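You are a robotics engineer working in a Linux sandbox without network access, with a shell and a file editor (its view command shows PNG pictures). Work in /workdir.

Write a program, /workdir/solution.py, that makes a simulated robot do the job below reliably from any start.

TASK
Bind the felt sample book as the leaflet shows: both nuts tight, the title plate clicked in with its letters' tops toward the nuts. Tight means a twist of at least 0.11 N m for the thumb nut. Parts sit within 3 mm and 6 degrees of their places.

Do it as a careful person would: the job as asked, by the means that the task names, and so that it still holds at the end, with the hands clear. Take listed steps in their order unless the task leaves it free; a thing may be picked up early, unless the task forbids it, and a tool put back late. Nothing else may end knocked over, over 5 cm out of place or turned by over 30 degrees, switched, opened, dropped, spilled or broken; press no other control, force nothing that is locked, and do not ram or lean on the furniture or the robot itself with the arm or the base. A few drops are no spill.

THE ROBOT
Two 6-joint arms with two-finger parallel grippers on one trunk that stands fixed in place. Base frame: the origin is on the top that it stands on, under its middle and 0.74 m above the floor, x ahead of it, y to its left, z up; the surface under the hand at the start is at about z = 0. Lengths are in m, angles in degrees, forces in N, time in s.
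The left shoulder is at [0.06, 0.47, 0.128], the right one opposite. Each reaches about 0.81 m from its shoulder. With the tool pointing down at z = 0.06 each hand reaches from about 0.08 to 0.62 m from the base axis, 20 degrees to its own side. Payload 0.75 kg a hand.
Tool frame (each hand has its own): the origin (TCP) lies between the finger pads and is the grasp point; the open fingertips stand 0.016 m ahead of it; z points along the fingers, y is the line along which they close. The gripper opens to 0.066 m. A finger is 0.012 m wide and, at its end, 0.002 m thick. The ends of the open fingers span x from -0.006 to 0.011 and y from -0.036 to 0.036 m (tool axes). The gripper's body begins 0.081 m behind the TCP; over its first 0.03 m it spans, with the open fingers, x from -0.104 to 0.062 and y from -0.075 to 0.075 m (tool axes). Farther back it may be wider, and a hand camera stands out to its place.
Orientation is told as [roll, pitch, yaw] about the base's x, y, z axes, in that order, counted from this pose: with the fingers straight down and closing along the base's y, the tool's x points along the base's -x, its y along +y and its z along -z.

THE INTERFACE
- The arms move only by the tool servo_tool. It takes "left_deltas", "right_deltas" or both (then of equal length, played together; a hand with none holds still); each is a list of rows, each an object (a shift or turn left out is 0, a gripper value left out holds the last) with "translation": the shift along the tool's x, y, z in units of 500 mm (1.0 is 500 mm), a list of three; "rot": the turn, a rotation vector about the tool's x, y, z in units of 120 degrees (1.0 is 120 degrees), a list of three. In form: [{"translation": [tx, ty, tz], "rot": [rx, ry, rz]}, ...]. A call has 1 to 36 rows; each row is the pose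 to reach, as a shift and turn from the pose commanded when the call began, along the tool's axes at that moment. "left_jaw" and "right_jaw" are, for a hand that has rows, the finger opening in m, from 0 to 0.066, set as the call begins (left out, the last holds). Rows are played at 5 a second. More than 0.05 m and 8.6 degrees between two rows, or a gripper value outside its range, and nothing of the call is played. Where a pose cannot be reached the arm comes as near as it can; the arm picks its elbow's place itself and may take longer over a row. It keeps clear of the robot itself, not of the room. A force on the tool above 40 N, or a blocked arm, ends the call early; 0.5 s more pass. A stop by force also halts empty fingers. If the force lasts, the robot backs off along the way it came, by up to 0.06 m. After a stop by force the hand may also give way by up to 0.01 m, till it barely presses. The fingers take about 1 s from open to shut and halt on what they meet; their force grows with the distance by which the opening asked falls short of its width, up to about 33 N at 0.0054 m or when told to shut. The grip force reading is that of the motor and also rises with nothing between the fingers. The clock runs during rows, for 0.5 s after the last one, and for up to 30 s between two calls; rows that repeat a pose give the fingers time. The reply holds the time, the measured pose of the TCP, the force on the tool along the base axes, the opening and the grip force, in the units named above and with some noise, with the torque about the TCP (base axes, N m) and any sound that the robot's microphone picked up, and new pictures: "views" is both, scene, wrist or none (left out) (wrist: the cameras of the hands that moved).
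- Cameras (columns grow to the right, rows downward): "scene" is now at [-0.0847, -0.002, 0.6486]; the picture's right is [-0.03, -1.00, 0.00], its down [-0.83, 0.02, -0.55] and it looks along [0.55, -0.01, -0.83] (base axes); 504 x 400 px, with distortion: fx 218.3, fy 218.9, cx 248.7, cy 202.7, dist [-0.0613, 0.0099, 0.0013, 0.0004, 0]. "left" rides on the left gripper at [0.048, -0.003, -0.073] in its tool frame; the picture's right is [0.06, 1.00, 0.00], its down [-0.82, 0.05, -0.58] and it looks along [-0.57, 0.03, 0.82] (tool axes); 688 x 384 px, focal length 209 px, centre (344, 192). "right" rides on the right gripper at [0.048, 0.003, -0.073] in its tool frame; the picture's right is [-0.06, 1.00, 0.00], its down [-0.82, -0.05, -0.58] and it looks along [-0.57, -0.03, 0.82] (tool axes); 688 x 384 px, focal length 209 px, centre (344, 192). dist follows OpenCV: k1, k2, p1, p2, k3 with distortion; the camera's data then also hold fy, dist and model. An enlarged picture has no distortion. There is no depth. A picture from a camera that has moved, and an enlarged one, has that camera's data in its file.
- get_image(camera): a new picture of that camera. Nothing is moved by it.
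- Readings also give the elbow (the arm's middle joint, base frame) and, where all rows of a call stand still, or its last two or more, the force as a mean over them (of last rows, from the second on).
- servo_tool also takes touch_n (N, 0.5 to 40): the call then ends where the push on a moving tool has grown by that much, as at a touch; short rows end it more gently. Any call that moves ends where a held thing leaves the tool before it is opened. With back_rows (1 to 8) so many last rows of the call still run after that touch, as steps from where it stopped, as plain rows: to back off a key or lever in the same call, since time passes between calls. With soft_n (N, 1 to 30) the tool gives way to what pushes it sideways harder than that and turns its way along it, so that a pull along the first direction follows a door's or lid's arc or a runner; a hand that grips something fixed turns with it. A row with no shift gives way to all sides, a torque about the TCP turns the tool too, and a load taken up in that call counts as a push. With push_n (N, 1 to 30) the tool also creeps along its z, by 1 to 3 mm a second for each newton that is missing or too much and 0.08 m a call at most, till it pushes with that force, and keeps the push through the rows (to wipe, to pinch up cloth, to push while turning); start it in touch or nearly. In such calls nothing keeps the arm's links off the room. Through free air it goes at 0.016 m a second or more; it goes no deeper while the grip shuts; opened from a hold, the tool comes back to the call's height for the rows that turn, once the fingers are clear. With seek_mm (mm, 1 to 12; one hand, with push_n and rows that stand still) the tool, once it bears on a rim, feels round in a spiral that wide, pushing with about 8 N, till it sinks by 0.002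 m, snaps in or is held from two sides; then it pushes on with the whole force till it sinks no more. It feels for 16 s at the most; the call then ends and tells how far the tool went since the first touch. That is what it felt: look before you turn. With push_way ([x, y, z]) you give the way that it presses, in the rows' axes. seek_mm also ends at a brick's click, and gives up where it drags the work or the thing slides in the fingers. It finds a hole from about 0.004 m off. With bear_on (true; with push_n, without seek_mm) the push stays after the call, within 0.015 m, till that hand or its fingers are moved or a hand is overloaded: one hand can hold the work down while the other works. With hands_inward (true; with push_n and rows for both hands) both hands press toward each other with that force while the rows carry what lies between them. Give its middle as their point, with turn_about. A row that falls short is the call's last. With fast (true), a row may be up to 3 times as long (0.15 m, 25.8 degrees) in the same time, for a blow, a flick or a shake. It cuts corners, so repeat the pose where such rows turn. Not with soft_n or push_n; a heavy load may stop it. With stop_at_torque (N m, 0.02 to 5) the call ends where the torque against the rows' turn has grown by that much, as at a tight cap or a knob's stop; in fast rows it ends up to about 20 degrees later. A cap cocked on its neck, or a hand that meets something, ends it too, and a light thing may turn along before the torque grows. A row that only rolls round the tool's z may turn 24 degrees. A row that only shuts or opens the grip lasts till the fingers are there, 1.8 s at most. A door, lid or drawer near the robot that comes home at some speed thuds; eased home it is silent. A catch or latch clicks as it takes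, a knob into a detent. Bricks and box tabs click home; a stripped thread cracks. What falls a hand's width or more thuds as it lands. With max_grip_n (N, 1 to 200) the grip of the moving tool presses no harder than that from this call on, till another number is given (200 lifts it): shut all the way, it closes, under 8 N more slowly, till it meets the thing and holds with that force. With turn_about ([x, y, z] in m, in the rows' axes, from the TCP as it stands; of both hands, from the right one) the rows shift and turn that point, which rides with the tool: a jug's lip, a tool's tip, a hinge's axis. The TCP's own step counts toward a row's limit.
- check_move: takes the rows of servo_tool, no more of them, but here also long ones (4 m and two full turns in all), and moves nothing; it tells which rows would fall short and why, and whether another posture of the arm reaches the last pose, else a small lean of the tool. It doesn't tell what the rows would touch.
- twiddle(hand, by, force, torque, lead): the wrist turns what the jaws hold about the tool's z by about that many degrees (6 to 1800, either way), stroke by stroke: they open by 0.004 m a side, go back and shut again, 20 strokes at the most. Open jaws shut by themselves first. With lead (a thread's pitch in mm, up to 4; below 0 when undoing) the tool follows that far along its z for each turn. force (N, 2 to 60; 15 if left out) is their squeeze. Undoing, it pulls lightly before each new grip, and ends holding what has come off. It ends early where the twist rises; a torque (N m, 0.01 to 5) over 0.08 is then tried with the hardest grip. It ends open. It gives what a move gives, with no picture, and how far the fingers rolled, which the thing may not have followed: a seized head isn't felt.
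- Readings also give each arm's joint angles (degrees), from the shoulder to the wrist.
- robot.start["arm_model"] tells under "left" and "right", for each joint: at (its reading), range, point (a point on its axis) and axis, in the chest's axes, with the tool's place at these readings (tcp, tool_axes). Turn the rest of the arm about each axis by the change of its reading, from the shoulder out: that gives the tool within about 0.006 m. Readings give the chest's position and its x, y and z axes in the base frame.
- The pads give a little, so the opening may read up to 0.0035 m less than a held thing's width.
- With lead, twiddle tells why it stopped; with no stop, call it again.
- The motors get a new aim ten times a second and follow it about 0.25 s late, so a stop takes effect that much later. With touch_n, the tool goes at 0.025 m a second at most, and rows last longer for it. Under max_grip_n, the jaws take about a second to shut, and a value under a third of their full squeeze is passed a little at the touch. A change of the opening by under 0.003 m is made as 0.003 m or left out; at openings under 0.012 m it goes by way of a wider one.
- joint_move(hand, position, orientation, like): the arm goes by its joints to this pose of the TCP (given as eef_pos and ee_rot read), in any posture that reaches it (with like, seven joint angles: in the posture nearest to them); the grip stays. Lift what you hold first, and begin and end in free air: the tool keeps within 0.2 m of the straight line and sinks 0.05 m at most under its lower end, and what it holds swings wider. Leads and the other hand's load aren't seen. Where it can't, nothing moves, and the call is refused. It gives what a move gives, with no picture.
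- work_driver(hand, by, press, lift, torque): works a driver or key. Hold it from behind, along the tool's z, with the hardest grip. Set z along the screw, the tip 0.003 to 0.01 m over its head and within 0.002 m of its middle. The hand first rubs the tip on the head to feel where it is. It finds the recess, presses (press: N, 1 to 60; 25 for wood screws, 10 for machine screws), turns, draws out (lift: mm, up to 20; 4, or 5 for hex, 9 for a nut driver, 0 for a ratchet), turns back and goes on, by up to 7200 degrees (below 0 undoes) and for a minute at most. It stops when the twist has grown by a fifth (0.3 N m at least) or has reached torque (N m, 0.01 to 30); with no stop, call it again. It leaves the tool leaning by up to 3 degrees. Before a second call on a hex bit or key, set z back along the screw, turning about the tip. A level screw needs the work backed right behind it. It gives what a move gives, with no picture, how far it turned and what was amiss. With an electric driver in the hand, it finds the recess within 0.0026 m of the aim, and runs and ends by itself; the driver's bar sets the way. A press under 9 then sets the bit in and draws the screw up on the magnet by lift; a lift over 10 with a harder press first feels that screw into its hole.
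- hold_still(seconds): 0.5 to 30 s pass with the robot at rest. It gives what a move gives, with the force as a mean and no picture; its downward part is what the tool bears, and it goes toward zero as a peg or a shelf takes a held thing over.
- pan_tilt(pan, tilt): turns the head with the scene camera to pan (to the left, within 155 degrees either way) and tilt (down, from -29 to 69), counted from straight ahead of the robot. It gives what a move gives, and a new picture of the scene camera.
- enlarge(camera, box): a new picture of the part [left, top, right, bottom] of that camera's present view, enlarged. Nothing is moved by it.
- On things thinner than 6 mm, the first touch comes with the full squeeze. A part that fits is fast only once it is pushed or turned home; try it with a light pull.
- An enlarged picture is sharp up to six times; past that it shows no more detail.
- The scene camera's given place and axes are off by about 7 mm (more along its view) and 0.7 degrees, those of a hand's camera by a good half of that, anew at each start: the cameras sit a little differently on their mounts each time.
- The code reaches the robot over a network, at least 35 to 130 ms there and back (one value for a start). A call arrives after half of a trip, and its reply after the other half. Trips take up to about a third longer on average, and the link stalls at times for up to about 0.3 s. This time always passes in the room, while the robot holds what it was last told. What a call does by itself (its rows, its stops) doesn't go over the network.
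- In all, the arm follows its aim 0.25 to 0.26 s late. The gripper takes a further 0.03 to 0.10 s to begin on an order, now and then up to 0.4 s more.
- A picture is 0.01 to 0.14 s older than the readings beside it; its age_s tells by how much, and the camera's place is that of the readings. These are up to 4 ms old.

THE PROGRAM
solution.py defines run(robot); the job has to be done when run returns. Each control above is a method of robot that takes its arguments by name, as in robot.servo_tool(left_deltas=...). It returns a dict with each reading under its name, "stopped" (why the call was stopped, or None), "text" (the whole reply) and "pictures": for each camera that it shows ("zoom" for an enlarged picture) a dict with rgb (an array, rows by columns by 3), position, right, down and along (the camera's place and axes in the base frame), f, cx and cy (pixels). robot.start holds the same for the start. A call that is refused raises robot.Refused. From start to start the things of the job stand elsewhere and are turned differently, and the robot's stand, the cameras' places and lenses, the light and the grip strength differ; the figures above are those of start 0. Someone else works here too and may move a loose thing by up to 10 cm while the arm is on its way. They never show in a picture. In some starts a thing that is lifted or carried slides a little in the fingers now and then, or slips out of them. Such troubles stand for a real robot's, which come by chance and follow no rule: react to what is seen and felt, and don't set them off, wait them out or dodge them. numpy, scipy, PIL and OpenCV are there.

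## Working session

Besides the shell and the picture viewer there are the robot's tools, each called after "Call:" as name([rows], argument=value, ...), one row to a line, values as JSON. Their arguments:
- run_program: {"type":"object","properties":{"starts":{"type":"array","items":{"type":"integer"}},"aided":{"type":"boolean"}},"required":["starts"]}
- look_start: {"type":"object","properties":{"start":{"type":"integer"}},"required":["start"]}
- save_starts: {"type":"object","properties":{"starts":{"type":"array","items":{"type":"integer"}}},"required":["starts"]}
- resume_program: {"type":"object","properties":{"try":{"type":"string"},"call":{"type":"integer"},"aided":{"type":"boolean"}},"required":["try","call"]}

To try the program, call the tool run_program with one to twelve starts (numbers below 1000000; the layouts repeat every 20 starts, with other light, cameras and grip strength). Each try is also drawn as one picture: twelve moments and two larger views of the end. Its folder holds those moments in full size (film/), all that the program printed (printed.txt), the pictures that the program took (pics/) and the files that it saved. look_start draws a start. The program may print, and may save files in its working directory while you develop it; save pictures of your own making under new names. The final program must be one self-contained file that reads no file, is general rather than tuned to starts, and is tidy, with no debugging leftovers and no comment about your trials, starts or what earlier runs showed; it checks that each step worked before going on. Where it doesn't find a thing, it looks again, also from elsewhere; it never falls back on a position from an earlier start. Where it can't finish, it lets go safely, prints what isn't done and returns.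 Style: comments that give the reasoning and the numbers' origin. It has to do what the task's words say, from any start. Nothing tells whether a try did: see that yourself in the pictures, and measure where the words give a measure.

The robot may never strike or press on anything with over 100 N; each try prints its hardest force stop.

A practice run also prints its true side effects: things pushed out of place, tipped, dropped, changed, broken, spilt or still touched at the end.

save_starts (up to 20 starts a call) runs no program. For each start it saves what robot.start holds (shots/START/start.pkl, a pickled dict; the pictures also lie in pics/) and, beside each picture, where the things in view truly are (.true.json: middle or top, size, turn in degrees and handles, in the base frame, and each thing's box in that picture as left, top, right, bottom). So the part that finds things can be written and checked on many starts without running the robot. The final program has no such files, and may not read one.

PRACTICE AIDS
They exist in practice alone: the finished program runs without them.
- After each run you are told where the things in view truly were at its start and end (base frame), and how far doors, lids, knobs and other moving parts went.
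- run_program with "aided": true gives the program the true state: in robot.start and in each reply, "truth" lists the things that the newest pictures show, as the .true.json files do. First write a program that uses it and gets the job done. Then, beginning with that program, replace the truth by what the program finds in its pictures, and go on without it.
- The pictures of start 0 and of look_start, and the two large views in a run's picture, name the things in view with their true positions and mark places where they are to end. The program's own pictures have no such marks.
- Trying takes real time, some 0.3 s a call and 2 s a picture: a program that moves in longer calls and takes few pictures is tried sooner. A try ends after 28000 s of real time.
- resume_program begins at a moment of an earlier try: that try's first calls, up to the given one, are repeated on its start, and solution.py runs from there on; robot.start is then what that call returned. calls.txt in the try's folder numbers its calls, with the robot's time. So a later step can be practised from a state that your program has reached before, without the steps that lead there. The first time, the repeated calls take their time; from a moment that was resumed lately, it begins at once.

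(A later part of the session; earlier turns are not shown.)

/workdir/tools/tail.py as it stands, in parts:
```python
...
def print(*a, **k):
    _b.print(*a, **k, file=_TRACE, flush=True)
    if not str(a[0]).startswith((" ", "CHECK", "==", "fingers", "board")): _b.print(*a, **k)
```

Call:
run_program(starts=[278,279,280,281,282,283,284,285,286,287,288,310])

```text
start 278: the program ran to its end; ended at 1209 s after 930 calls; force stops 0; side effects: none; picture: runs/082_start278/film.png
truly, at the start (base frame, m): green sample leaf middle [0.275, 0.214, 0.022], turned -90.0 degrees; spacer strip middle [0.275, 0.375, 0.022], turned -90.0 degrees; blue sample leaf middle [0.455, -0.136, 0.022], turned -90.0 degrees; spacer strip middle [0.365, 0.375, 0.022], turned -90.0 degrees; red sample leaf middle [0.455, 0.214, 0.022], turned -90.0 degrees; spacer strip middle [0.455, 0.375, 0.022], turned -90.0 degrees; yellow sample leaf middle [0.275, -0.136, 0.022], turned -90.0 degrees; spacer strip middle [0.275, -0.295, 0.022], turned -90.0 degrees; pink sample leaf middle [0.365, 0.214, 0.022], turned -90.0 degrees; spacer strip middle [0.365, -0.295, 0.022], turned -90.0 degrees; front cover middle [0.365, -0.131, 0.023], turned -90.0 degrees; thumb nut middle [0.383, 0.104, 0.019], turned 139.0 degrees; thumb nut middle [0.421, 0.053, 0.019], turned 126.0 degrees; title plate middle [0.465, 0.04, 0.023], turned -90.0 degrees; back cover middle [0.305, 0.04, 0.033], turned -90.0 degrees; sample book kit board middle [0.365, 0.04, 0.01], turned -90.0 degrees
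truly, at the end (base frame, m): green sample leaf middle [0.304, 0.039, 0.019], turned -90.0 degrees; spacer strip middle [0.323, 0.039, 0.02], turned -90.0 degrees; blue sample leaf middle [0.304, 0.038, 0.024], turned -91.0 degrees; spacer strip middle [0.323, 0.04, 0.025], turned -90.0 degrees; red sample leaf middle [0.304, 0.038, 0.029], turned -90.0 degrees; spacer strip middle [0.322, 0.039, 0.03], turned -91.0 degrees; yellow sample leaf middle [0.304, 0.038, 0.034], turned -90.0 degrees; spacer strip middle [0.323, 0.04, 0.035], turned -90.0 degrees; pink sample leaf middle [0.304, 0.038, 0.039], turned -90.0 degrees; spacer strip middle [0.322, 0.039, 0.04], turned -91.0 degrees; front cover middle [0.305, 0.043, 0.044], turned -90.0 degrees; thumb nut middle [0.323, -0.001, 0.051], turned 85.0 degrees; thumb nut middle [0.323, 0.079, 0.051], turned 96.0 degrees; title plate middle [0.296, 0.043, 0.048], turned -91.0 degrees; back cover middle [0.305, 0.04, 0.033], turned -91.0 degrees; sample book kit board middle [0.365, 0.04, 0.01], turned -90.0 degrees
blue leaf: stopped in row 7 (right hand): the held thing left the tool; the commanded pose is now the measured one
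blue leaf: it lay badly and has been moved
The book is bound.

start 279: the program ran to its end; ended at 872 s after 700 calls; force stops 0; side effects: none; picture: runs/082_start279/film.png
truly, at the start (base frame, m): green sample leaf middle [0.275, 0.164, 0.022], turned -90.0 degrees; spacer strip middle [0.275, 0.325, 0.022], turned -90.0 degrees; blue sample leaf middle [0.455, -0.186, 0.022], turned -90.0 degrees; spacer strip middle [0.365, 0.325, 0.022], turned -90.0 degrees; red sample leaf middle [0.455, 0.164, 0.022], turned -90.0 degrees; spacer strip middle [0.455, 0.325, 0.022], turned -90.0 degrees; yellow sample leaf middle [0.275, -0.186, 0.022], turned -90.0 degrees; spacer strip middle [0.275, -0.345, 0.022], turned -90.0 degrees; pink sample leaf middle [0.365, 0.164, 0.022], turned -90.0 degrees; spacer strip middle [0.365, -0.345, 0.022], turned -90.0 degrees; front cover middle [0.365, -0.181, 0.023], turned -90.0 degrees; thumb nut middle [0.369, -0.013, 0.019], turned -135.0 degrees; thumb nut middle [0.493, 0.044, 0.019], turned -7.0 degrees; title plate middle [0.465, -0.01, 0.023], turned -90.0 degrees; back cover middle [0.305, -0.01, 0.033], turned -90.0 degrees; sample book kit board middle [0.365, -0.01, 0.01], turned -90.0 degrees
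truly, at the end (base frame, m): green sample leaf middle [0.304, -0.013, 0.019], turned -90.0 degrees; blue sample leaf middle [0.304, -0.012, 0.024], turned -90.0 degrees; red sample leaf middle [0.305, -0.013, 0.029], turned -90.0 degrees; yellow sample leaf middle [0.306, -0.012, 0.034], turned -90.0 degrees; pink sample leaf middle [0.304, -0.012, 0.039], turned -90.0 degrees; front cover middle [0.305, -0.007, 0.044], turned -90.0 degrees; thumb nut middle [0.323, -0.051, 0.051], turned 163.0 degrees; thumb nut middle [0.323, 0.029, 0.051], turned -63.0 degrees; title plate middle [0.296, -0.007, 0.048], turned -91.0 degrees; back cover middle [0.305, -0.011, 0.033], turned -90.0 degrees; sample book kit board middle [0.365, -0.01, 0.01], turned -90.0 degrees
The book is bound.

start 280: the program ran to its end; ended at 971 s after 766 calls; force stops 0; side effects: none; picture: runs/082_start280/film.png
truly, at the start (base frame, m): green sample leaf middle [0.275, 0.164, 0.022], turned -90.0 degrees; spacer strip middle [0.275, 0.325, 0.022], turned -90.0 degrees; blue sample leaf middle [0.455, -0.186, 0.022], turned -90.0 degrees; spacer strip middle [0.365, 0.325, 0.022], turned -90.0 degrees; red sample leaf middle [0.455, 0.164, 0.022], turned -90.0 degrees; spacer strip middle [0.455, 0.325, 0.022], turned -90.0 degrees; yellow sample leaf middle [0.275, -0.186, 0.022], turned -90.0 degrees; spacer strip middle [0.275, -0.345, 0.022], turned -90.0 degrees; pink sample leaf middle [0.365, 0.164, 0.022], turned -90.0 degrees; spacer strip middle [0.365, -0.345, 0.022], turned -90.0 degrees; front cover middle [0.365, -0.181, 0.023], turned -90.0 degrees; thumb nut middle [0.43, 0.059, 0.019], turned 75.0 degrees; thumb nut middle [0.388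, 0.02, 0.019], turned -176.0 degrees; title plate middle [0.465, -0.01, 0.023], turned -90.0 degrees; back cover middle [0.305, -0.01, 0.033], turned -90.0 degrees; sample book kit board middle [0.365, -0.01, 0.01], turned -90.0 degrees
truly, at the end (base frame, m): green sample leaf middle [0.304, -0.012, 0.019], turned -90.0 degrees; spacer strip middle [0.322, -0.011, 0.02], turned -90.0 degrees; blue sample leaf middle [0.304, -0.012, 0.024], turned -90.0 degrees; spacer strip middle [0.323, -0.011, 0.025], turned -90.0 degrees; red sample leaf middle [0.304, -0.012, 0.029], turned -90.0 degrees; spacer strip middle [0.323, -0.011, 0.03], turned -90.0 degrees; yellow sample leaf middle [0.305, -0.012, 0.034], turned -90.0 degrees; spacer strip middle [0.322, -0.011, 0.035], turned -90.0 degrees; pink sample leaf middle [0.304, -0.011, 0.039], turned -90.0 degrees; spacer strip middle [0.323, -0.011, 0.04], turned -90.0 degrees; front cover middle [0.304, -0.007, 0.044], turned -90.0 degrees; thumb nut middle [0.323, 0.029, 0.051], turned 12.0 degrees; thumb nut middle [0.322, -0.051, 0.051], turned -180.0 degrees; title plate middle [0.295, -0.007, 0.048], turned -90.0 degrees; back cover middle [0.304, -0.011, 0.033], turned -90.0 degrees; sample book kit board middle [0.365, -0.01, 0.01], turned -90.0 degrees
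thumb nut: it is not where it was
The book is bound.

start 281: the program ran to its end; ended at 1010 s after 798 calls; force stops 0; side effects: none; picture: runs/082_start281/film.png
truly, at the start (base frame, m): green sample leaf middle [0.275, 0.164, 0.022], turned -90.0 degrees; spacer strip middle [0.275, 0.325, 0.022], turned -90.0 degrees; blue sample leaf middle [0.455, -0.186, 0.022], turned -90.0 degrees; spacer strip middle [0.365, 0.325, 0.022], turned -90.0 degrees; red sample leaf middle [0.455, 0.164, 0.022], turned -90.0 degrees; spacer strip middle [0.455, 0.325, 0.022], turned -90.0 degrees; yellow sample leaf middle [0.275, -0.186, 0.022], turned -90.0 degrees; spacer strip middle [0.275, -0.345, 0.022], turned -90.0 degrees; pink sample leaf middle [0.365, 0.164, 0.022], turned -90.0 degrees; spacer strip middle [0.365, -0.345, 0.022], turned -90.0 degrees; front cover middle [0.365, -0.181, 0.023], turned -90.0 degrees; thumb nut middle [0.47, 0.05, 0.019], turned 125.0 degrees; thumb nut middle [0.456, -0.071, 0.019], turned 67.0 degrees; title plate middle [0.465, -0.01, 0.023], turned -90.0 degrees; back cover middle [0.305, -0.01, 0.033], turned -90.0 degrees; sample book kit board middle [0.365, -0.01, 0.01], turned -90.0 degrees
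truly, at the end (base frame, m): green sample leaf middle [0.304, -0.01, 0.019], turned -90.0 degrees; blue sample leaf middle [0.305, -0.011, 0.024], turned -90.0 degrees; red sample leaf middle [0.305, -0.01, 0.029], turned -90.0 degrees; yellow sample leaf middle [0.304, -0.011, 0.034], turned -90.0 degrees; pink sample leaf middle [0.304, -0.011, 0.039], turned -90.0 degrees; front cover middle [0.304, -0.006, 0.044], turned -90.0 degrees; thumb nut middle [0.322, 0.03, 0.051], turned 58.0 degrees; thumb nut middle [0.322, -0.05, 0.051], turned 36.0 degrees; title plate middle [0.295, -0.006, 0.048], turned -89.0 degrees; back cover middle [0.304, -0.01, 0.033], turned -90.0 degrees; sample book kit board middle [0.365, -0.01, 0.01], turned -90.0 degrees
spacer 3: stopped in row 9 (left hand): the held thing left the tool; the commanded pose is now the measured one
The book is bound.

start 282: the program ran to its end; ended at 914 s after 745 calls; force stops 0; side effects: none; picture: runs/082_start282/film.png
truly, at the start (base frame, m): green sample leaf middle [0.275, 0.164, 0.022], turned -90.0 degrees; spacer strip middle [0.275, 0.325, 0.022], turned -90.0 degrees; blue sample leaf middle [0.455, -0.186, 0.022], turned -90.0 degrees; spacer strip middle [0.365, 0.325, 0.022], turned -90.0 degrees; red sample leaf middle [0.455, 0.164, 0.022], turned -90.0 degrees; spacer strip middle [0.455, 0.325, 0.022], turned -90.0 degrees; yellow sample leaf middle [0.275, -0.186, 0.022], turned -90.0 degrees; spacer strip middle [0.275, -0.345, 0.022], turned -90.0 degrees; pink sample leaf middle [0.365, 0.164, 0.022], turned -90.0 degrees; spacer strip middle [0.365, -0.345, 0.022], turned -90.0 degrees; front cover middle [0.365, -0.181, 0.023],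 turned -90.0 degrees; thumb nut middle [0.388, -0.089, 0.019], turned 163.0 degrees; thumb nut middle [0.395, -0.013, 0.019], turned 69.0 degrees; title plate middle [0.465, -0.01, 0.023], turned -90.0 degrees; back cover middle [0.305, -0.01, 0.033], turned -90.0 degrees; sample book kit board middle [0.365, -0.01, 0.01], turned -90.0 degrees
truly, at the end (base frame, m): green sample leaf middle [0.305, -0.012, 0.019], turned -90.0 degrees; blue sample leaf middle [0.304, -0.012, 0.024], turned -90.0 degrees; red sample leaf middle [0.305, -0.011, 0.029], turned -90.0 degrees; yellow sample leaf middle [0.305, -0.011, 0.034], turned -90.0 degrees; pink sample leaf middle [0.304, -0.011, 0.039], turned -90.0 degrees; front cover middle [0.305, -0.006, 0.044], turned -90.0 degrees; thumb nut middle [0.322, 0.029, 0.051], turned 141.0 degrees; thumb nut middle [0.322, -0.051, 0.051], turned 42.0 degrees; title plate middle [0.296, -0.006, 0.048], turned -91.0 degrees; back cover middle [0.304, -0.011, 0.033], turned -90.0 degrees; sample book kit board middle [0.365, -0.01, 0.01], turned -90.0 degrees
The book is bound.

start 283: the program ran to its end; ended at 979 s after 803 calls; force stops 0; side effects: none; picture: runs/082_start283/film.png
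truly, at the start (base frame, m): green sample leaf middle [0.275, 0.164, 0.022], turned -90.0 degrees; spacer strip middle [0.275, 0.325, 0.022], turned -90.0 degrees; blue sample leaf middle [0.455, -0.186, 0.022], turned -90.0 degrees; spacer strip middle [0.365, 0.325, 0.022], turned -90.0 degrees; red sample leaf middle [0.455, 0.164, 0.022], turned -90.0 degrees; spacer strip middle [0.455, 0.325, 0.022], turned -90.0 degrees; yellow sample leaf middle [0.275, -0.186, 0.022], turned -90.0 degrees; spacer strip middle [0.275, -0.345, 0.022], turned -90.0 degrees; pink sample leaf middle [0.365, 0.164, 0.022], turned -90.0 degrees; spacer strip middle [0.365, -0.345, 0.022], turned -90.0 degrees; front cover middle [0.365, -0.181, 0.023], turned -90.0 degrees; thumb nut middle [0.49, 0.051, 0.019], turned 110.0 degrees; thumb nut middle [0.377, -0.03, 0.019], turned -80.0 degrees; title plate middle [0.465, -0.01, 0.023], turned -90.0 degrees; back cover middle [0.305, -0.01, 0.033], turned -90.0 degrees; sample book kit board middle [0.365, -0.01, 0.01], turned -90.0 degrees
truly, at the end (base frame, m): green sample leaf middle [0.305, -0.013, 0.019], turned -90.0 degrees; blue sample leaf middle [0.305, -0.012, 0.024], turned -90.0 degrees; red sample leaf middle [0.305, -0.013, 0.029], turned -90.0 degrees; yellow sample leaf middle [0.305, -0.012, 0.034], turned -90.0 degrees; pink sample leaf middle [0.305, -0.013, 0.039], turned -90.0 degrees; spacer strip middle [0.324, -0.012, 0.04], turned -90.0 degrees; front cover middle [0.306, -0.007, 0.044], turned -90.0 degrees; thumb nut middle [0.323, 0.029, 0.051], turned 61.0 degrees; thumb nut middle [0.323, -0.051, 0.051], turned -137.0 degrees; title plate middle [0.297, -0.007, 0.048], turned -91.0 degrees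; back cover middle [0.305, -0.011, 0.033], turned -90.0 degrees; sample book kit board middle [0.365, -0.01, 0.01], turned -90.0 degrees
The book is bound.

start 284: the program ran to its end; ended at 907 s after 751 calls; force stops 0; side effects: none; picture: runs/082_start284/film.png
truly, at the start (base frame, m): green sample leaf middle [0.275, 0.214, 0.022], turned -90.0 degrees; spacer strip middle [0.275, 0.375, 0.022], turned -90.0 degrees; blue sample leaf middle [0.455, -0.136, 0.022], turned -90.0 degrees; spacer strip middle [0.365, 0.375, 0.022], turned -90.0 degrees; red sample leaf middle [0.455, 0.214, 0.022], turned -90.0 degrees; spacer strip middle [0.455, 0.375, 0.022], turned -90.0 degrees; yellow sample leaf middle [0.275, -0.136, 0.022], turned -90.0 degrees; spacer strip middle [0.275, -0.295, 0.022], turned -90.0 degrees; pink sample leaf middle [0.365, 0.214, 0.022], turned -90.0 degrees; spacer strip middle [0.365, -0.295, 0.022], turned -90.0 degrees; front cover middle [0.365, -0.131, 0.023], turned -90.0 degrees; thumb nut middle [0.503, 0.069, 0.019], turned 41.0 degrees; thumb nut middle [0.361, 0.05, 0.019], turned 50.0 degrees; title plate middle [0.465, 0.04, 0.023], turned -90.0 degrees; back cover middle [0.305, 0.04, 0.033], turned -90.0 degrees; sample book kit board middle [0.365, 0.04, 0.01], turned -90.0 degrees
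truly, at the end (base frame, m): green sample leaf middle [0.306, 0.037, 0.019], turned -91.0 degrees; spacer strip middle [0.324, 0.038, 0.02], turned -91.0 degrees; blue sample leaf middle [0.306, 0.037, 0.024], turned -91.0 degrees; spacer strip middle [0.324, 0.038, 0.025], turned -91.0 degrees; red sample leaf middle [0.306, 0.037, 0.029], turned -91.0 degrees; spacer strip middle [0.324, 0.038, 0.03], turned -91.0 degrees; yellow sample leaf middle [0.306, 0.037, 0.034], turned -91.0 degrees; spacer strip middle [0.324, 0.039, 0.035], turned -90.0 degrees; pink sample leaf middle [0.305, 0.037, 0.039], turned -90.0 degrees; spacer strip middle [0.324, 0.038, 0.04], turned -90.0 degrees; front cover middle [0.306, 0.043, 0.044], turned -90.0 degrees; thumb nut middle [0.324, 0.079, 0.051], turned -16.0 degrees; thumb nut middle [0.323, -0.001, 0.051], turned -48.0 degrees; title plate middle [0.297, 0.043, 0.048], turned -90.0 degrees; back cover middle [0.305, 0.039, 0.033], turned -90.0 degrees; sample book kit board middle [0.365, 0.04, 0.01], turned -90.0 degrees
The book is bound.

start 285: the program ran to its end; ended at 1046 s after 821 calls; force stops 0; side effects: none; picture: runs/082_start285/film.png
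truly, at the start (base frame, m): green sample leaf middle [0.275, 0.164, 0.022], turned -90.0 degrees; spacer strip middle [0.275, 0.325, 0.022], turned -90.0 degrees; blue sample leaf middle [0.455, -0.186, 0.022], turned -90.0 degrees; spacer strip middle [0.365, 0.325, 0.022], turned -90.0 degrees; red sample leaf middle [0.455, 0.164, 0.022], turned -90.0 degrees; spacer strip middle [0.455, 0.325, 0.022], turned -90.0 degrees; yellow sample leaf middle [0.275, -0.186, 0.022], turned -90.0 degrees; spacer strip middle [0.275, -0.345, 0.022], turned -90.0 degrees; pink sample leaf middle [0.365, 0.164, 0.022], turned -90.0 degrees; spacer strip middle [0.365, -0.345, 0.022], turned -90.0 degrees; front cover middle [0.365, -0.181, 0.023], turned -90.0 degrees; thumb nut middle [0.383, 0.006, 0.019], turned 89.0 degrees; thumb nut middle [0.465, -0.081, 0.019], turned 46.0 degrees; title plate middle [0.465, -0.01, 0.023], turned -90.0 degrees; back cover middle [0.305, -0.01, 0.033], turned -90.0 degrees; sample book kit board middle [0.365, -0.01, 0.01], turned -90.0 degrees
truly, at the end (base frame, m): green sample leaf middle [0.304, -0.011, 0.019], turned -90.0 degrees; blue sample leaf middle [0.304, -0.011, 0.024], turned -90.0 degrees; red sample leaf middle [0.304, -0.012, 0.029], turned -90.0 degrees; yellow sample leaf middle [0.304, -0.012, 0.034], turned -90.0 degrees; pink sample leaf middle [0.304, -0.012, 0.039], turned -90.0 degrees; spacer strip middle [0.323, -0.011, 0.04], turned -90.0 degrees; front cover middle [0.304, -0.007, 0.044], turned -90.0 degrees; thumb nut middle [0.323, 0.03, 0.051], turned -87.0 degrees; thumb nut middle [0.323, -0.05, 0.051], turned 5.0 degrees; title plate middle [0.295, -0.007, 0.048], turned -91.0 degrees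; back cover middle [0.305, -0.01, 0.033], turned -90.0 degrees; sample book kit board middle [0.365, -0.01, 0.01], turned -90.0 degrees
The book is bound.

start 286: the program ran to its end; ended at 1030 s after 853 calls; force stops 0; side effects: none; picture: runs/082_start286/film.png
truly, at the start (base frame, m): green sample leaf middle [0.275, 0.114, 0.022], turned -90.0 degrees; spacer strip middle [0.275, 0.275, 0.022], turned -90.0 degrees; blue sample leaf middle [0.455, -0.236, 0.022], turned -90.0 degrees; spacer strip middle [0.365, 0.275, 0.022], turned -90.0 degrees; red sample leaf middle [0.455, 0.114, 0.022], turned -90.0 degrees; spacer strip middle [0.455, 0.275, 0.022], turned -90.0 degrees; yellow sample leaf middle [0.275, -0.236, 0.022], turned -90.0 degrees; spacer strip middle [0.275, -0.395, 0.022], turned -90.0 degrees; pink sample leaf middle [0.365, 0.114, 0.022], turned -90.0 degrees; spacer strip middle [0.365, -0.395, 0.022], turned -90.0 degrees; front cover middle [0.365, -0.231, 0.023], turned -90.0 degrees; thumb nut middle [0.423, -0.029, 0.019], turned -172.0 degrees; thumb nut middle [0.387, -0.145, 0.019], turned 150.0 degrees; title plate middle [0.465, -0.06, 0.023], turned -90.0 degrees; back cover middle [0.305, -0.06, 0.033], turned -90.0 degrees; sample book kit board middle [0.365, -0.06, 0.01], turned -90.0 degrees
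truly, at the end (base frame, m): green sample leaf middle [0.305, -0.063, 0.019], turned -90.0 degrees; spacer strip middle [0.324, -0.061, 0.02], turned -90.0 degrees; blue sample leaf middle [0.306, -0.063, 0.024], turned -90.0 degrees; spacer strip middle [0.324, -0.061, 0.025], turned -90.0 degrees; red sample leaf middle [0.305, -0.063, 0.029], turned -90.0 degrees; spacer strip middle [0.323, -0.061, 0.03], turned -90.0 degrees; yellow sample leaf middle [0.305, -0.062, 0.034], turned -90.0 degrees; spacer strip middle [0.323, -0.061, 0.035], turned -90.0 degrees; pink sample leaf middle [0.305, -0.063, 0.039], turned -90.0 degrees; spacer strip middle [0.323, -0.062, 0.04], turned -90.0 degrees; front cover middle [0.305, -0.058, 0.044], turned -90.0 degrees; thumb nut middle [0.323, -0.021, 0.051], turned 162.0 degrees; thumb nut middle [0.323, -0.101, 0.051], turned 140.0 degrees; title plate middle [0.296, -0.058, 0.048], turned -91.0 degrees; back cover middle [0.305, -0.061, 0.033], turned -90.0 degrees; sample book kit board middle [0.365, -0.06, 0.01], turned -90.0 degrees
yellow leaf: stopped in row 4 (right hand): the held thing left the tool; the commanded pose is now the measured one
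The book is bound.

start 287: the program ran to its end; ended at 999 s after 761 calls; force stops 0; side effects: none; picture: runs/082_start287/film.png
truly, at the start (base frame, m): green sample leaf middle [0.275, 0.164, 0.022], turned -90.0 degrees; spacer strip middle [0.275, 0.325, 0.022], turned -90.0 degrees; blue sample leaf middle [0.455, -0.186, 0.022], turned -90.0 degrees; spacer strip middle [0.365, 0.325, 0.022], turned -90.0 degrees; red sample leaf middle [0.455, 0.164, 0.022], turned -90.0 degrees; spacer strip middle [0.455, 0.325, 0.022], turned -90.0 degrees; yellow sample leaf middle [0.275, -0.186, 0.022], turned -90.0 degrees; spacer strip middle [0.275, -0.345, 0.022], turned -90.0 degrees; pink sample leaf middle [0.365, 0.164, 0.022], turned -90.0 degrees; spacer strip middle [0.365, -0.345, 0.022], turned -90.0 degrees; front cover middle [0.365, -0.181, 0.023], turned -90.0 degrees; thumb nut middle [0.449, 0.06, 0.019], turned -132.0 degrees; thumb nut middle [0.4, 0.072, 0.019], turned -149.0 degrees; title plate middle [0.465, -0.01, 0.023], turned -90.0 degrees; sample book kit board middle [0.365, -0.01, 0.01], turned -90.0 degrees; back cover middle [0.305, -0.01, 0.033], turned -90.0 degrees
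truly, at the end (base frame, m): green sample leaf middle [0.304, -0.011, 0.019], turned -91.0 degrees; spacer strip middle [0.324, -0.011, 0.02], turned -91.0 degrees; blue sample leaf middle [0.305, -0.011, 0.024], turned -91.0 degrees; spacer strip middle [0.323, -0.011, 0.025], turned -91.0 degrees; red sample leaf middle [0.305, -0.013, 0.029], turned -91.0 degrees; spacer strip middle [0.324, -0.011, 0.03], turned -91.0 degrees; yellow sample leaf middle [0.305, -0.012, 0.034], turned -91.0 degrees; spacer strip middle [0.323, -0.011, 0.035], turned -91.0 degrees; pink sample leaf middle [0.305, -0.013, 0.039], turned -91.0 degrees; spacer strip middle [0.323, -0.011, 0.04], turned -91.0 degrees; front cover middle [0.306, -0.007, 0.044], turned -91.0 degrees; thumb nut middle [0.323, 0.029, 0.051], turned -164.0 degrees; thumb nut middle [0.323, -0.051, 0.051], turned 167.0 degrees; title plate middle [0.297, -0.006, 0.048], turned -91.0 degrees; back cover middle [0.305, -0.011, 0.033], turned -91.0 degrees; sample book kit board middle [0.365, -0.01, 0.01], turned -90.0 degrees
green leaf: stopped in row 12 (left hand): the held thing left the tool; the commanded pose is now the measured one
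front cover: stopped in row 10 (right hand): the held thing left the tool; the commanded pose is now the measured one
The book is bound.

start 288: the program ran to its end; ended at 1106 s after 836 calls; force stops 0; side effects: none; picture: runs/082_start288/film.png
truly, at the start (base frame, m): green sample leaf middle [0.275, 0.164, 0.022], turned -90.0 degrees; spacer strip middle [0.275, 0.325, 0.022], turned -90.0 degrees; blue sample leaf middle [0.455, -0.186, 0.022], turned -90.0 degrees; spacer strip middle [0.365, 0.325, 0.022], turned -90.0 degrees; red sample leaf middle [0.455, 0.164, 0.022], turned -90.0 degrees; spacer strip middle [0.455, 0.325, 0.022], turned -90.0 degrees; yellow sample leaf middle [0.275, -0.186, 0.022], turned -90.0 degrees; spacer strip middle [0.275, -0.345, 0.022], turned -90.0 degrees; pink sample leaf middle [0.365, 0.164, 0.022], turned -90.0 degrees; spacer strip middle [0.365, -0.345, 0.022], turned -90.0 degrees; front cover middle [0.365, -0.181, 0.023], turned -90.0 degrees; thumb nut middle [0.485, 0.068, 0.019], turned 78.0 degrees; thumb nut middle [0.43, -0.072, 0.019], turned -56.0 degrees; title plate middle [0.465, -0.01, 0.023], turned -90.0 degrees; back cover middle [0.305, -0.01, 0.033], turned -90.0 degrees; sample book kit board middle [0.365, -0.01, 0.01], turned -90.0 degrees
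truly, at the end (base frame, m): green sample leaf middle [0.304, -0.01, 0.019], turned -90.0 degrees; blue sample leaf middle [0.304, -0.01, 0.024], turned -90.0 degrees; red sample leaf middle [0.304, -0.01, 0.029], turned -90.0 degrees; yellow sample leaf middle [0.304, -0.011, 0.034], turned -90.0 degrees; pink sample leaf middle [0.304, -0.011, 0.039], turned -90.0 degrees; front cover middle [0.304, -0.006, 0.044], turned -90.0 degrees; thumb nut middle [0.322, 0.03, 0.051], turned 12.0 degrees; thumb nut middle [0.323, -0.05, 0.051], turned -97.0 degrees; title plate middle [0.295, -0.006, 0.048], turned -90.0 degrees; back cover middle [0.305, -0.01, 0.033], turned -90.0 degrees; sample book kit board middle [0.365, -0.01, 0.01], turned -90.0 degrees
spacer 3: it catches on the posts
The book is bound.

start 310: the program ran to its end; ended at 1024 s after 782 calls; force stops 0; side effects: none; picture: runs/082_start310/film.png
truly, at the start (base frame, m): green sample leaf middle [0.275, 0.214, 0.022], turned -90.0 degrees; spacer strip middle [0.275, 0.375, 0.022], turned -90.0 degrees; blue sample leaf middle [0.455, -0.136, 0.022], turned -90.0 degrees; spacer strip middle [0.365, 0.375, 0.022], turned -90.0 degrees; red sample leaf middle [0.455, 0.214, 0.022], turned -90.0 degrees; spacer strip middle [0.455, 0.375, 0.022], turned -90.0 degrees; yellow sample leaf middle [0.275, -0.136, 0.022], turned -90.0 degrees; spacer strip middle [0.275, -0.295, 0.022], turned -90.0 degrees; pink sample leaf middle [0.365, 0.214, 0.022], turned -90.0 degrees; spacer strip middle [0.365, -0.295, 0.022], turned -90.0 degrees; front cover middle [0.365, -0.131, 0.023], turned -90.0 degrees; thumb nut middle [0.524, -0.004, 0.011], turned 2.0 degrees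; thumb nut middle [0.397, 0.106, 0.019], turned 5.0 degrees; title plate middle [0.465, 0.04, 0.023], turned -90.0 degrees; back cover middle [0.305, 0.04, 0.033], turned -90.0 degrees; sample book kit board middle [0.365, 0.04, 0.01], turned -90.0 degrees
truly, at the end (base frame, m): green sample leaf middle [0.305, 0.039, 0.019], turned -90.0 degrees; spacer strip middle [0.324, 0.04, 0.02], turned -90.0 degrees; blue sample leaf middle [0.305, 0.04, 0.024], turned -90.0 degrees; spacer strip middle [0.324, 0.041, 0.025], turned -90.0 degrees; red sample leaf middle [0.306, 0.04, 0.029], turned -90.0 degrees; spacer strip middle [0.324, 0.041, 0.03], turned -90.0 degrees; yellow sample leaf middle [0.305, 0.04, 0.034], turned -90.0 degrees; spacer strip middle [0.324, 0.041, 0.035], turned -90.0 degrees; pink sample leaf middle [0.305, 0.039, 0.039], turned -90.0 degrees; spacer strip middle [0.323, 0.041, 0.04], turned -90.0 degrees; front cover middle [0.305, 0.045, 0.044], turned -90.0 degrees; thumb nut middle [0.323, 0.0, 0.051], turned 52.0 degrees; thumb nut middle [0.324, 0.08, 0.051], turned -19.0 degrees; title plate middle [0.296, 0.045, 0.048], turned -91.0 degrees; back cover middle [0.306, 0.04, 0.033], turned -90.0 degrees; sample book kit board middle [0.365, 0.04, 0.01], turned -90.0 degrees
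thumb nut: it lay tipped and has been turned
thumb nut: it lay tipped and has been turned
thumb nut: it lay tipped and has been turned
thumb nut: it lay tipped and has been turned
The book is bound.
```

```bash
cd /workdir; ls runs/082_start278; ls runs/082_start278/pics | tail -6; tail -12 runs/082_start278/calls.txt | cut -c1-220; cat tools/mont.py; for d in runs/082_*; do echo $d snap=$(grep -c snap $d/calls.txt) crack=$(grep -c -i crack $d/calls.txt) thud=$(grep -c -i thud $d/calls.txt); done
```

```text
calls.txt
film
film.png
pics
printed.txt
solution.py
977_zoom.json
977_zoom.png
978_zoom.json
978_zoom.png
991_zoom.json
991_zoom.png
919 1192.8 s servo_tool
920 1194.1 s servo_tool
921 1195.4 s servo_tool
922 1196.7 s servo_tool
923 1197.9 s servo_tool
924 1199.1 s servo_tool
925 1200.4 s servo_tool
926 1201.6 s servo_tool
927 1203.5 s servo_tool
928 1205.1 s servo_tool
929 1205.3 s enlarge
930 1208.9 s servo_tool
import sys
from PIL import Image, ImageDraw
# usage: mont.py out cols scale gain files...
out,cols,scale,gain=sys.argv[1],int(sys.argv[2]),float(sys.argv[3]),float(sys.argv[4])
fs=sys.argv[5:]
ims=[Image.open(f).convert('RGB') for f in fs]
w=max(i.width for i in ims);h=max(i.height for i in ims)
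w=int(w*scale);h=int(h*scale)
rows=(len(ims)+cols-1)//cols
W=Image.new('RGB',(w*cols,h*rows))
for k,i in enumerate(ims):
    i=i.resize((int(i.width*scale),int(i.height*scale)),Image.LANCZOS).point(lambda v:min(255,int(v*gain)))
    ImageDraw.Draw(i).text((3,3),fs[k].split('/')[-1],fill=(255,255,0))
    W.paste(i,((k%cols)*w,(k//cols)*h))
W.save(out)
runs/082_start278 snap=0 crack=0 thud=0
runs/082_start279 snap=0 crack=0 thud=0
runs/082_start280 snap=0 crack=0 thud=0
runs/082_start281 snap=0 crack=0 thud=0
runs/082_start282 snap=0 crack=0 thud=0
runs/082_start283 snap=0 crack=0 thud=0
runs/082_start284 snap=0 crack=0 thud=0
runs/082_start285 snap=0 crack=0 thud=0
runs/082_start286 snap=0 crack=0 thud=0
runs/082_start287 snap=0 crack=0 thud=0
runs/082_start288 snap=0 crack=0 thud=0
runs/082_start310 snap=0 crack=0 thud=0
```

```bash
cd /workdir; fs=""; for d in runs/082_*; do f=$(ls $d/pics/*.png | sort -V | tail -1); cp $f /tmp/last_${d##*_}.png; fs="$fs /tmp/last_${d##*_}.png"; done; python tools/mont.py /tmp/end082.png 3 0.75 1.4 $fs; python -c "
from PIL import Image; print(Image.open('/tmp/end082.png').size)"
```

```text
(1548, 1152)
```

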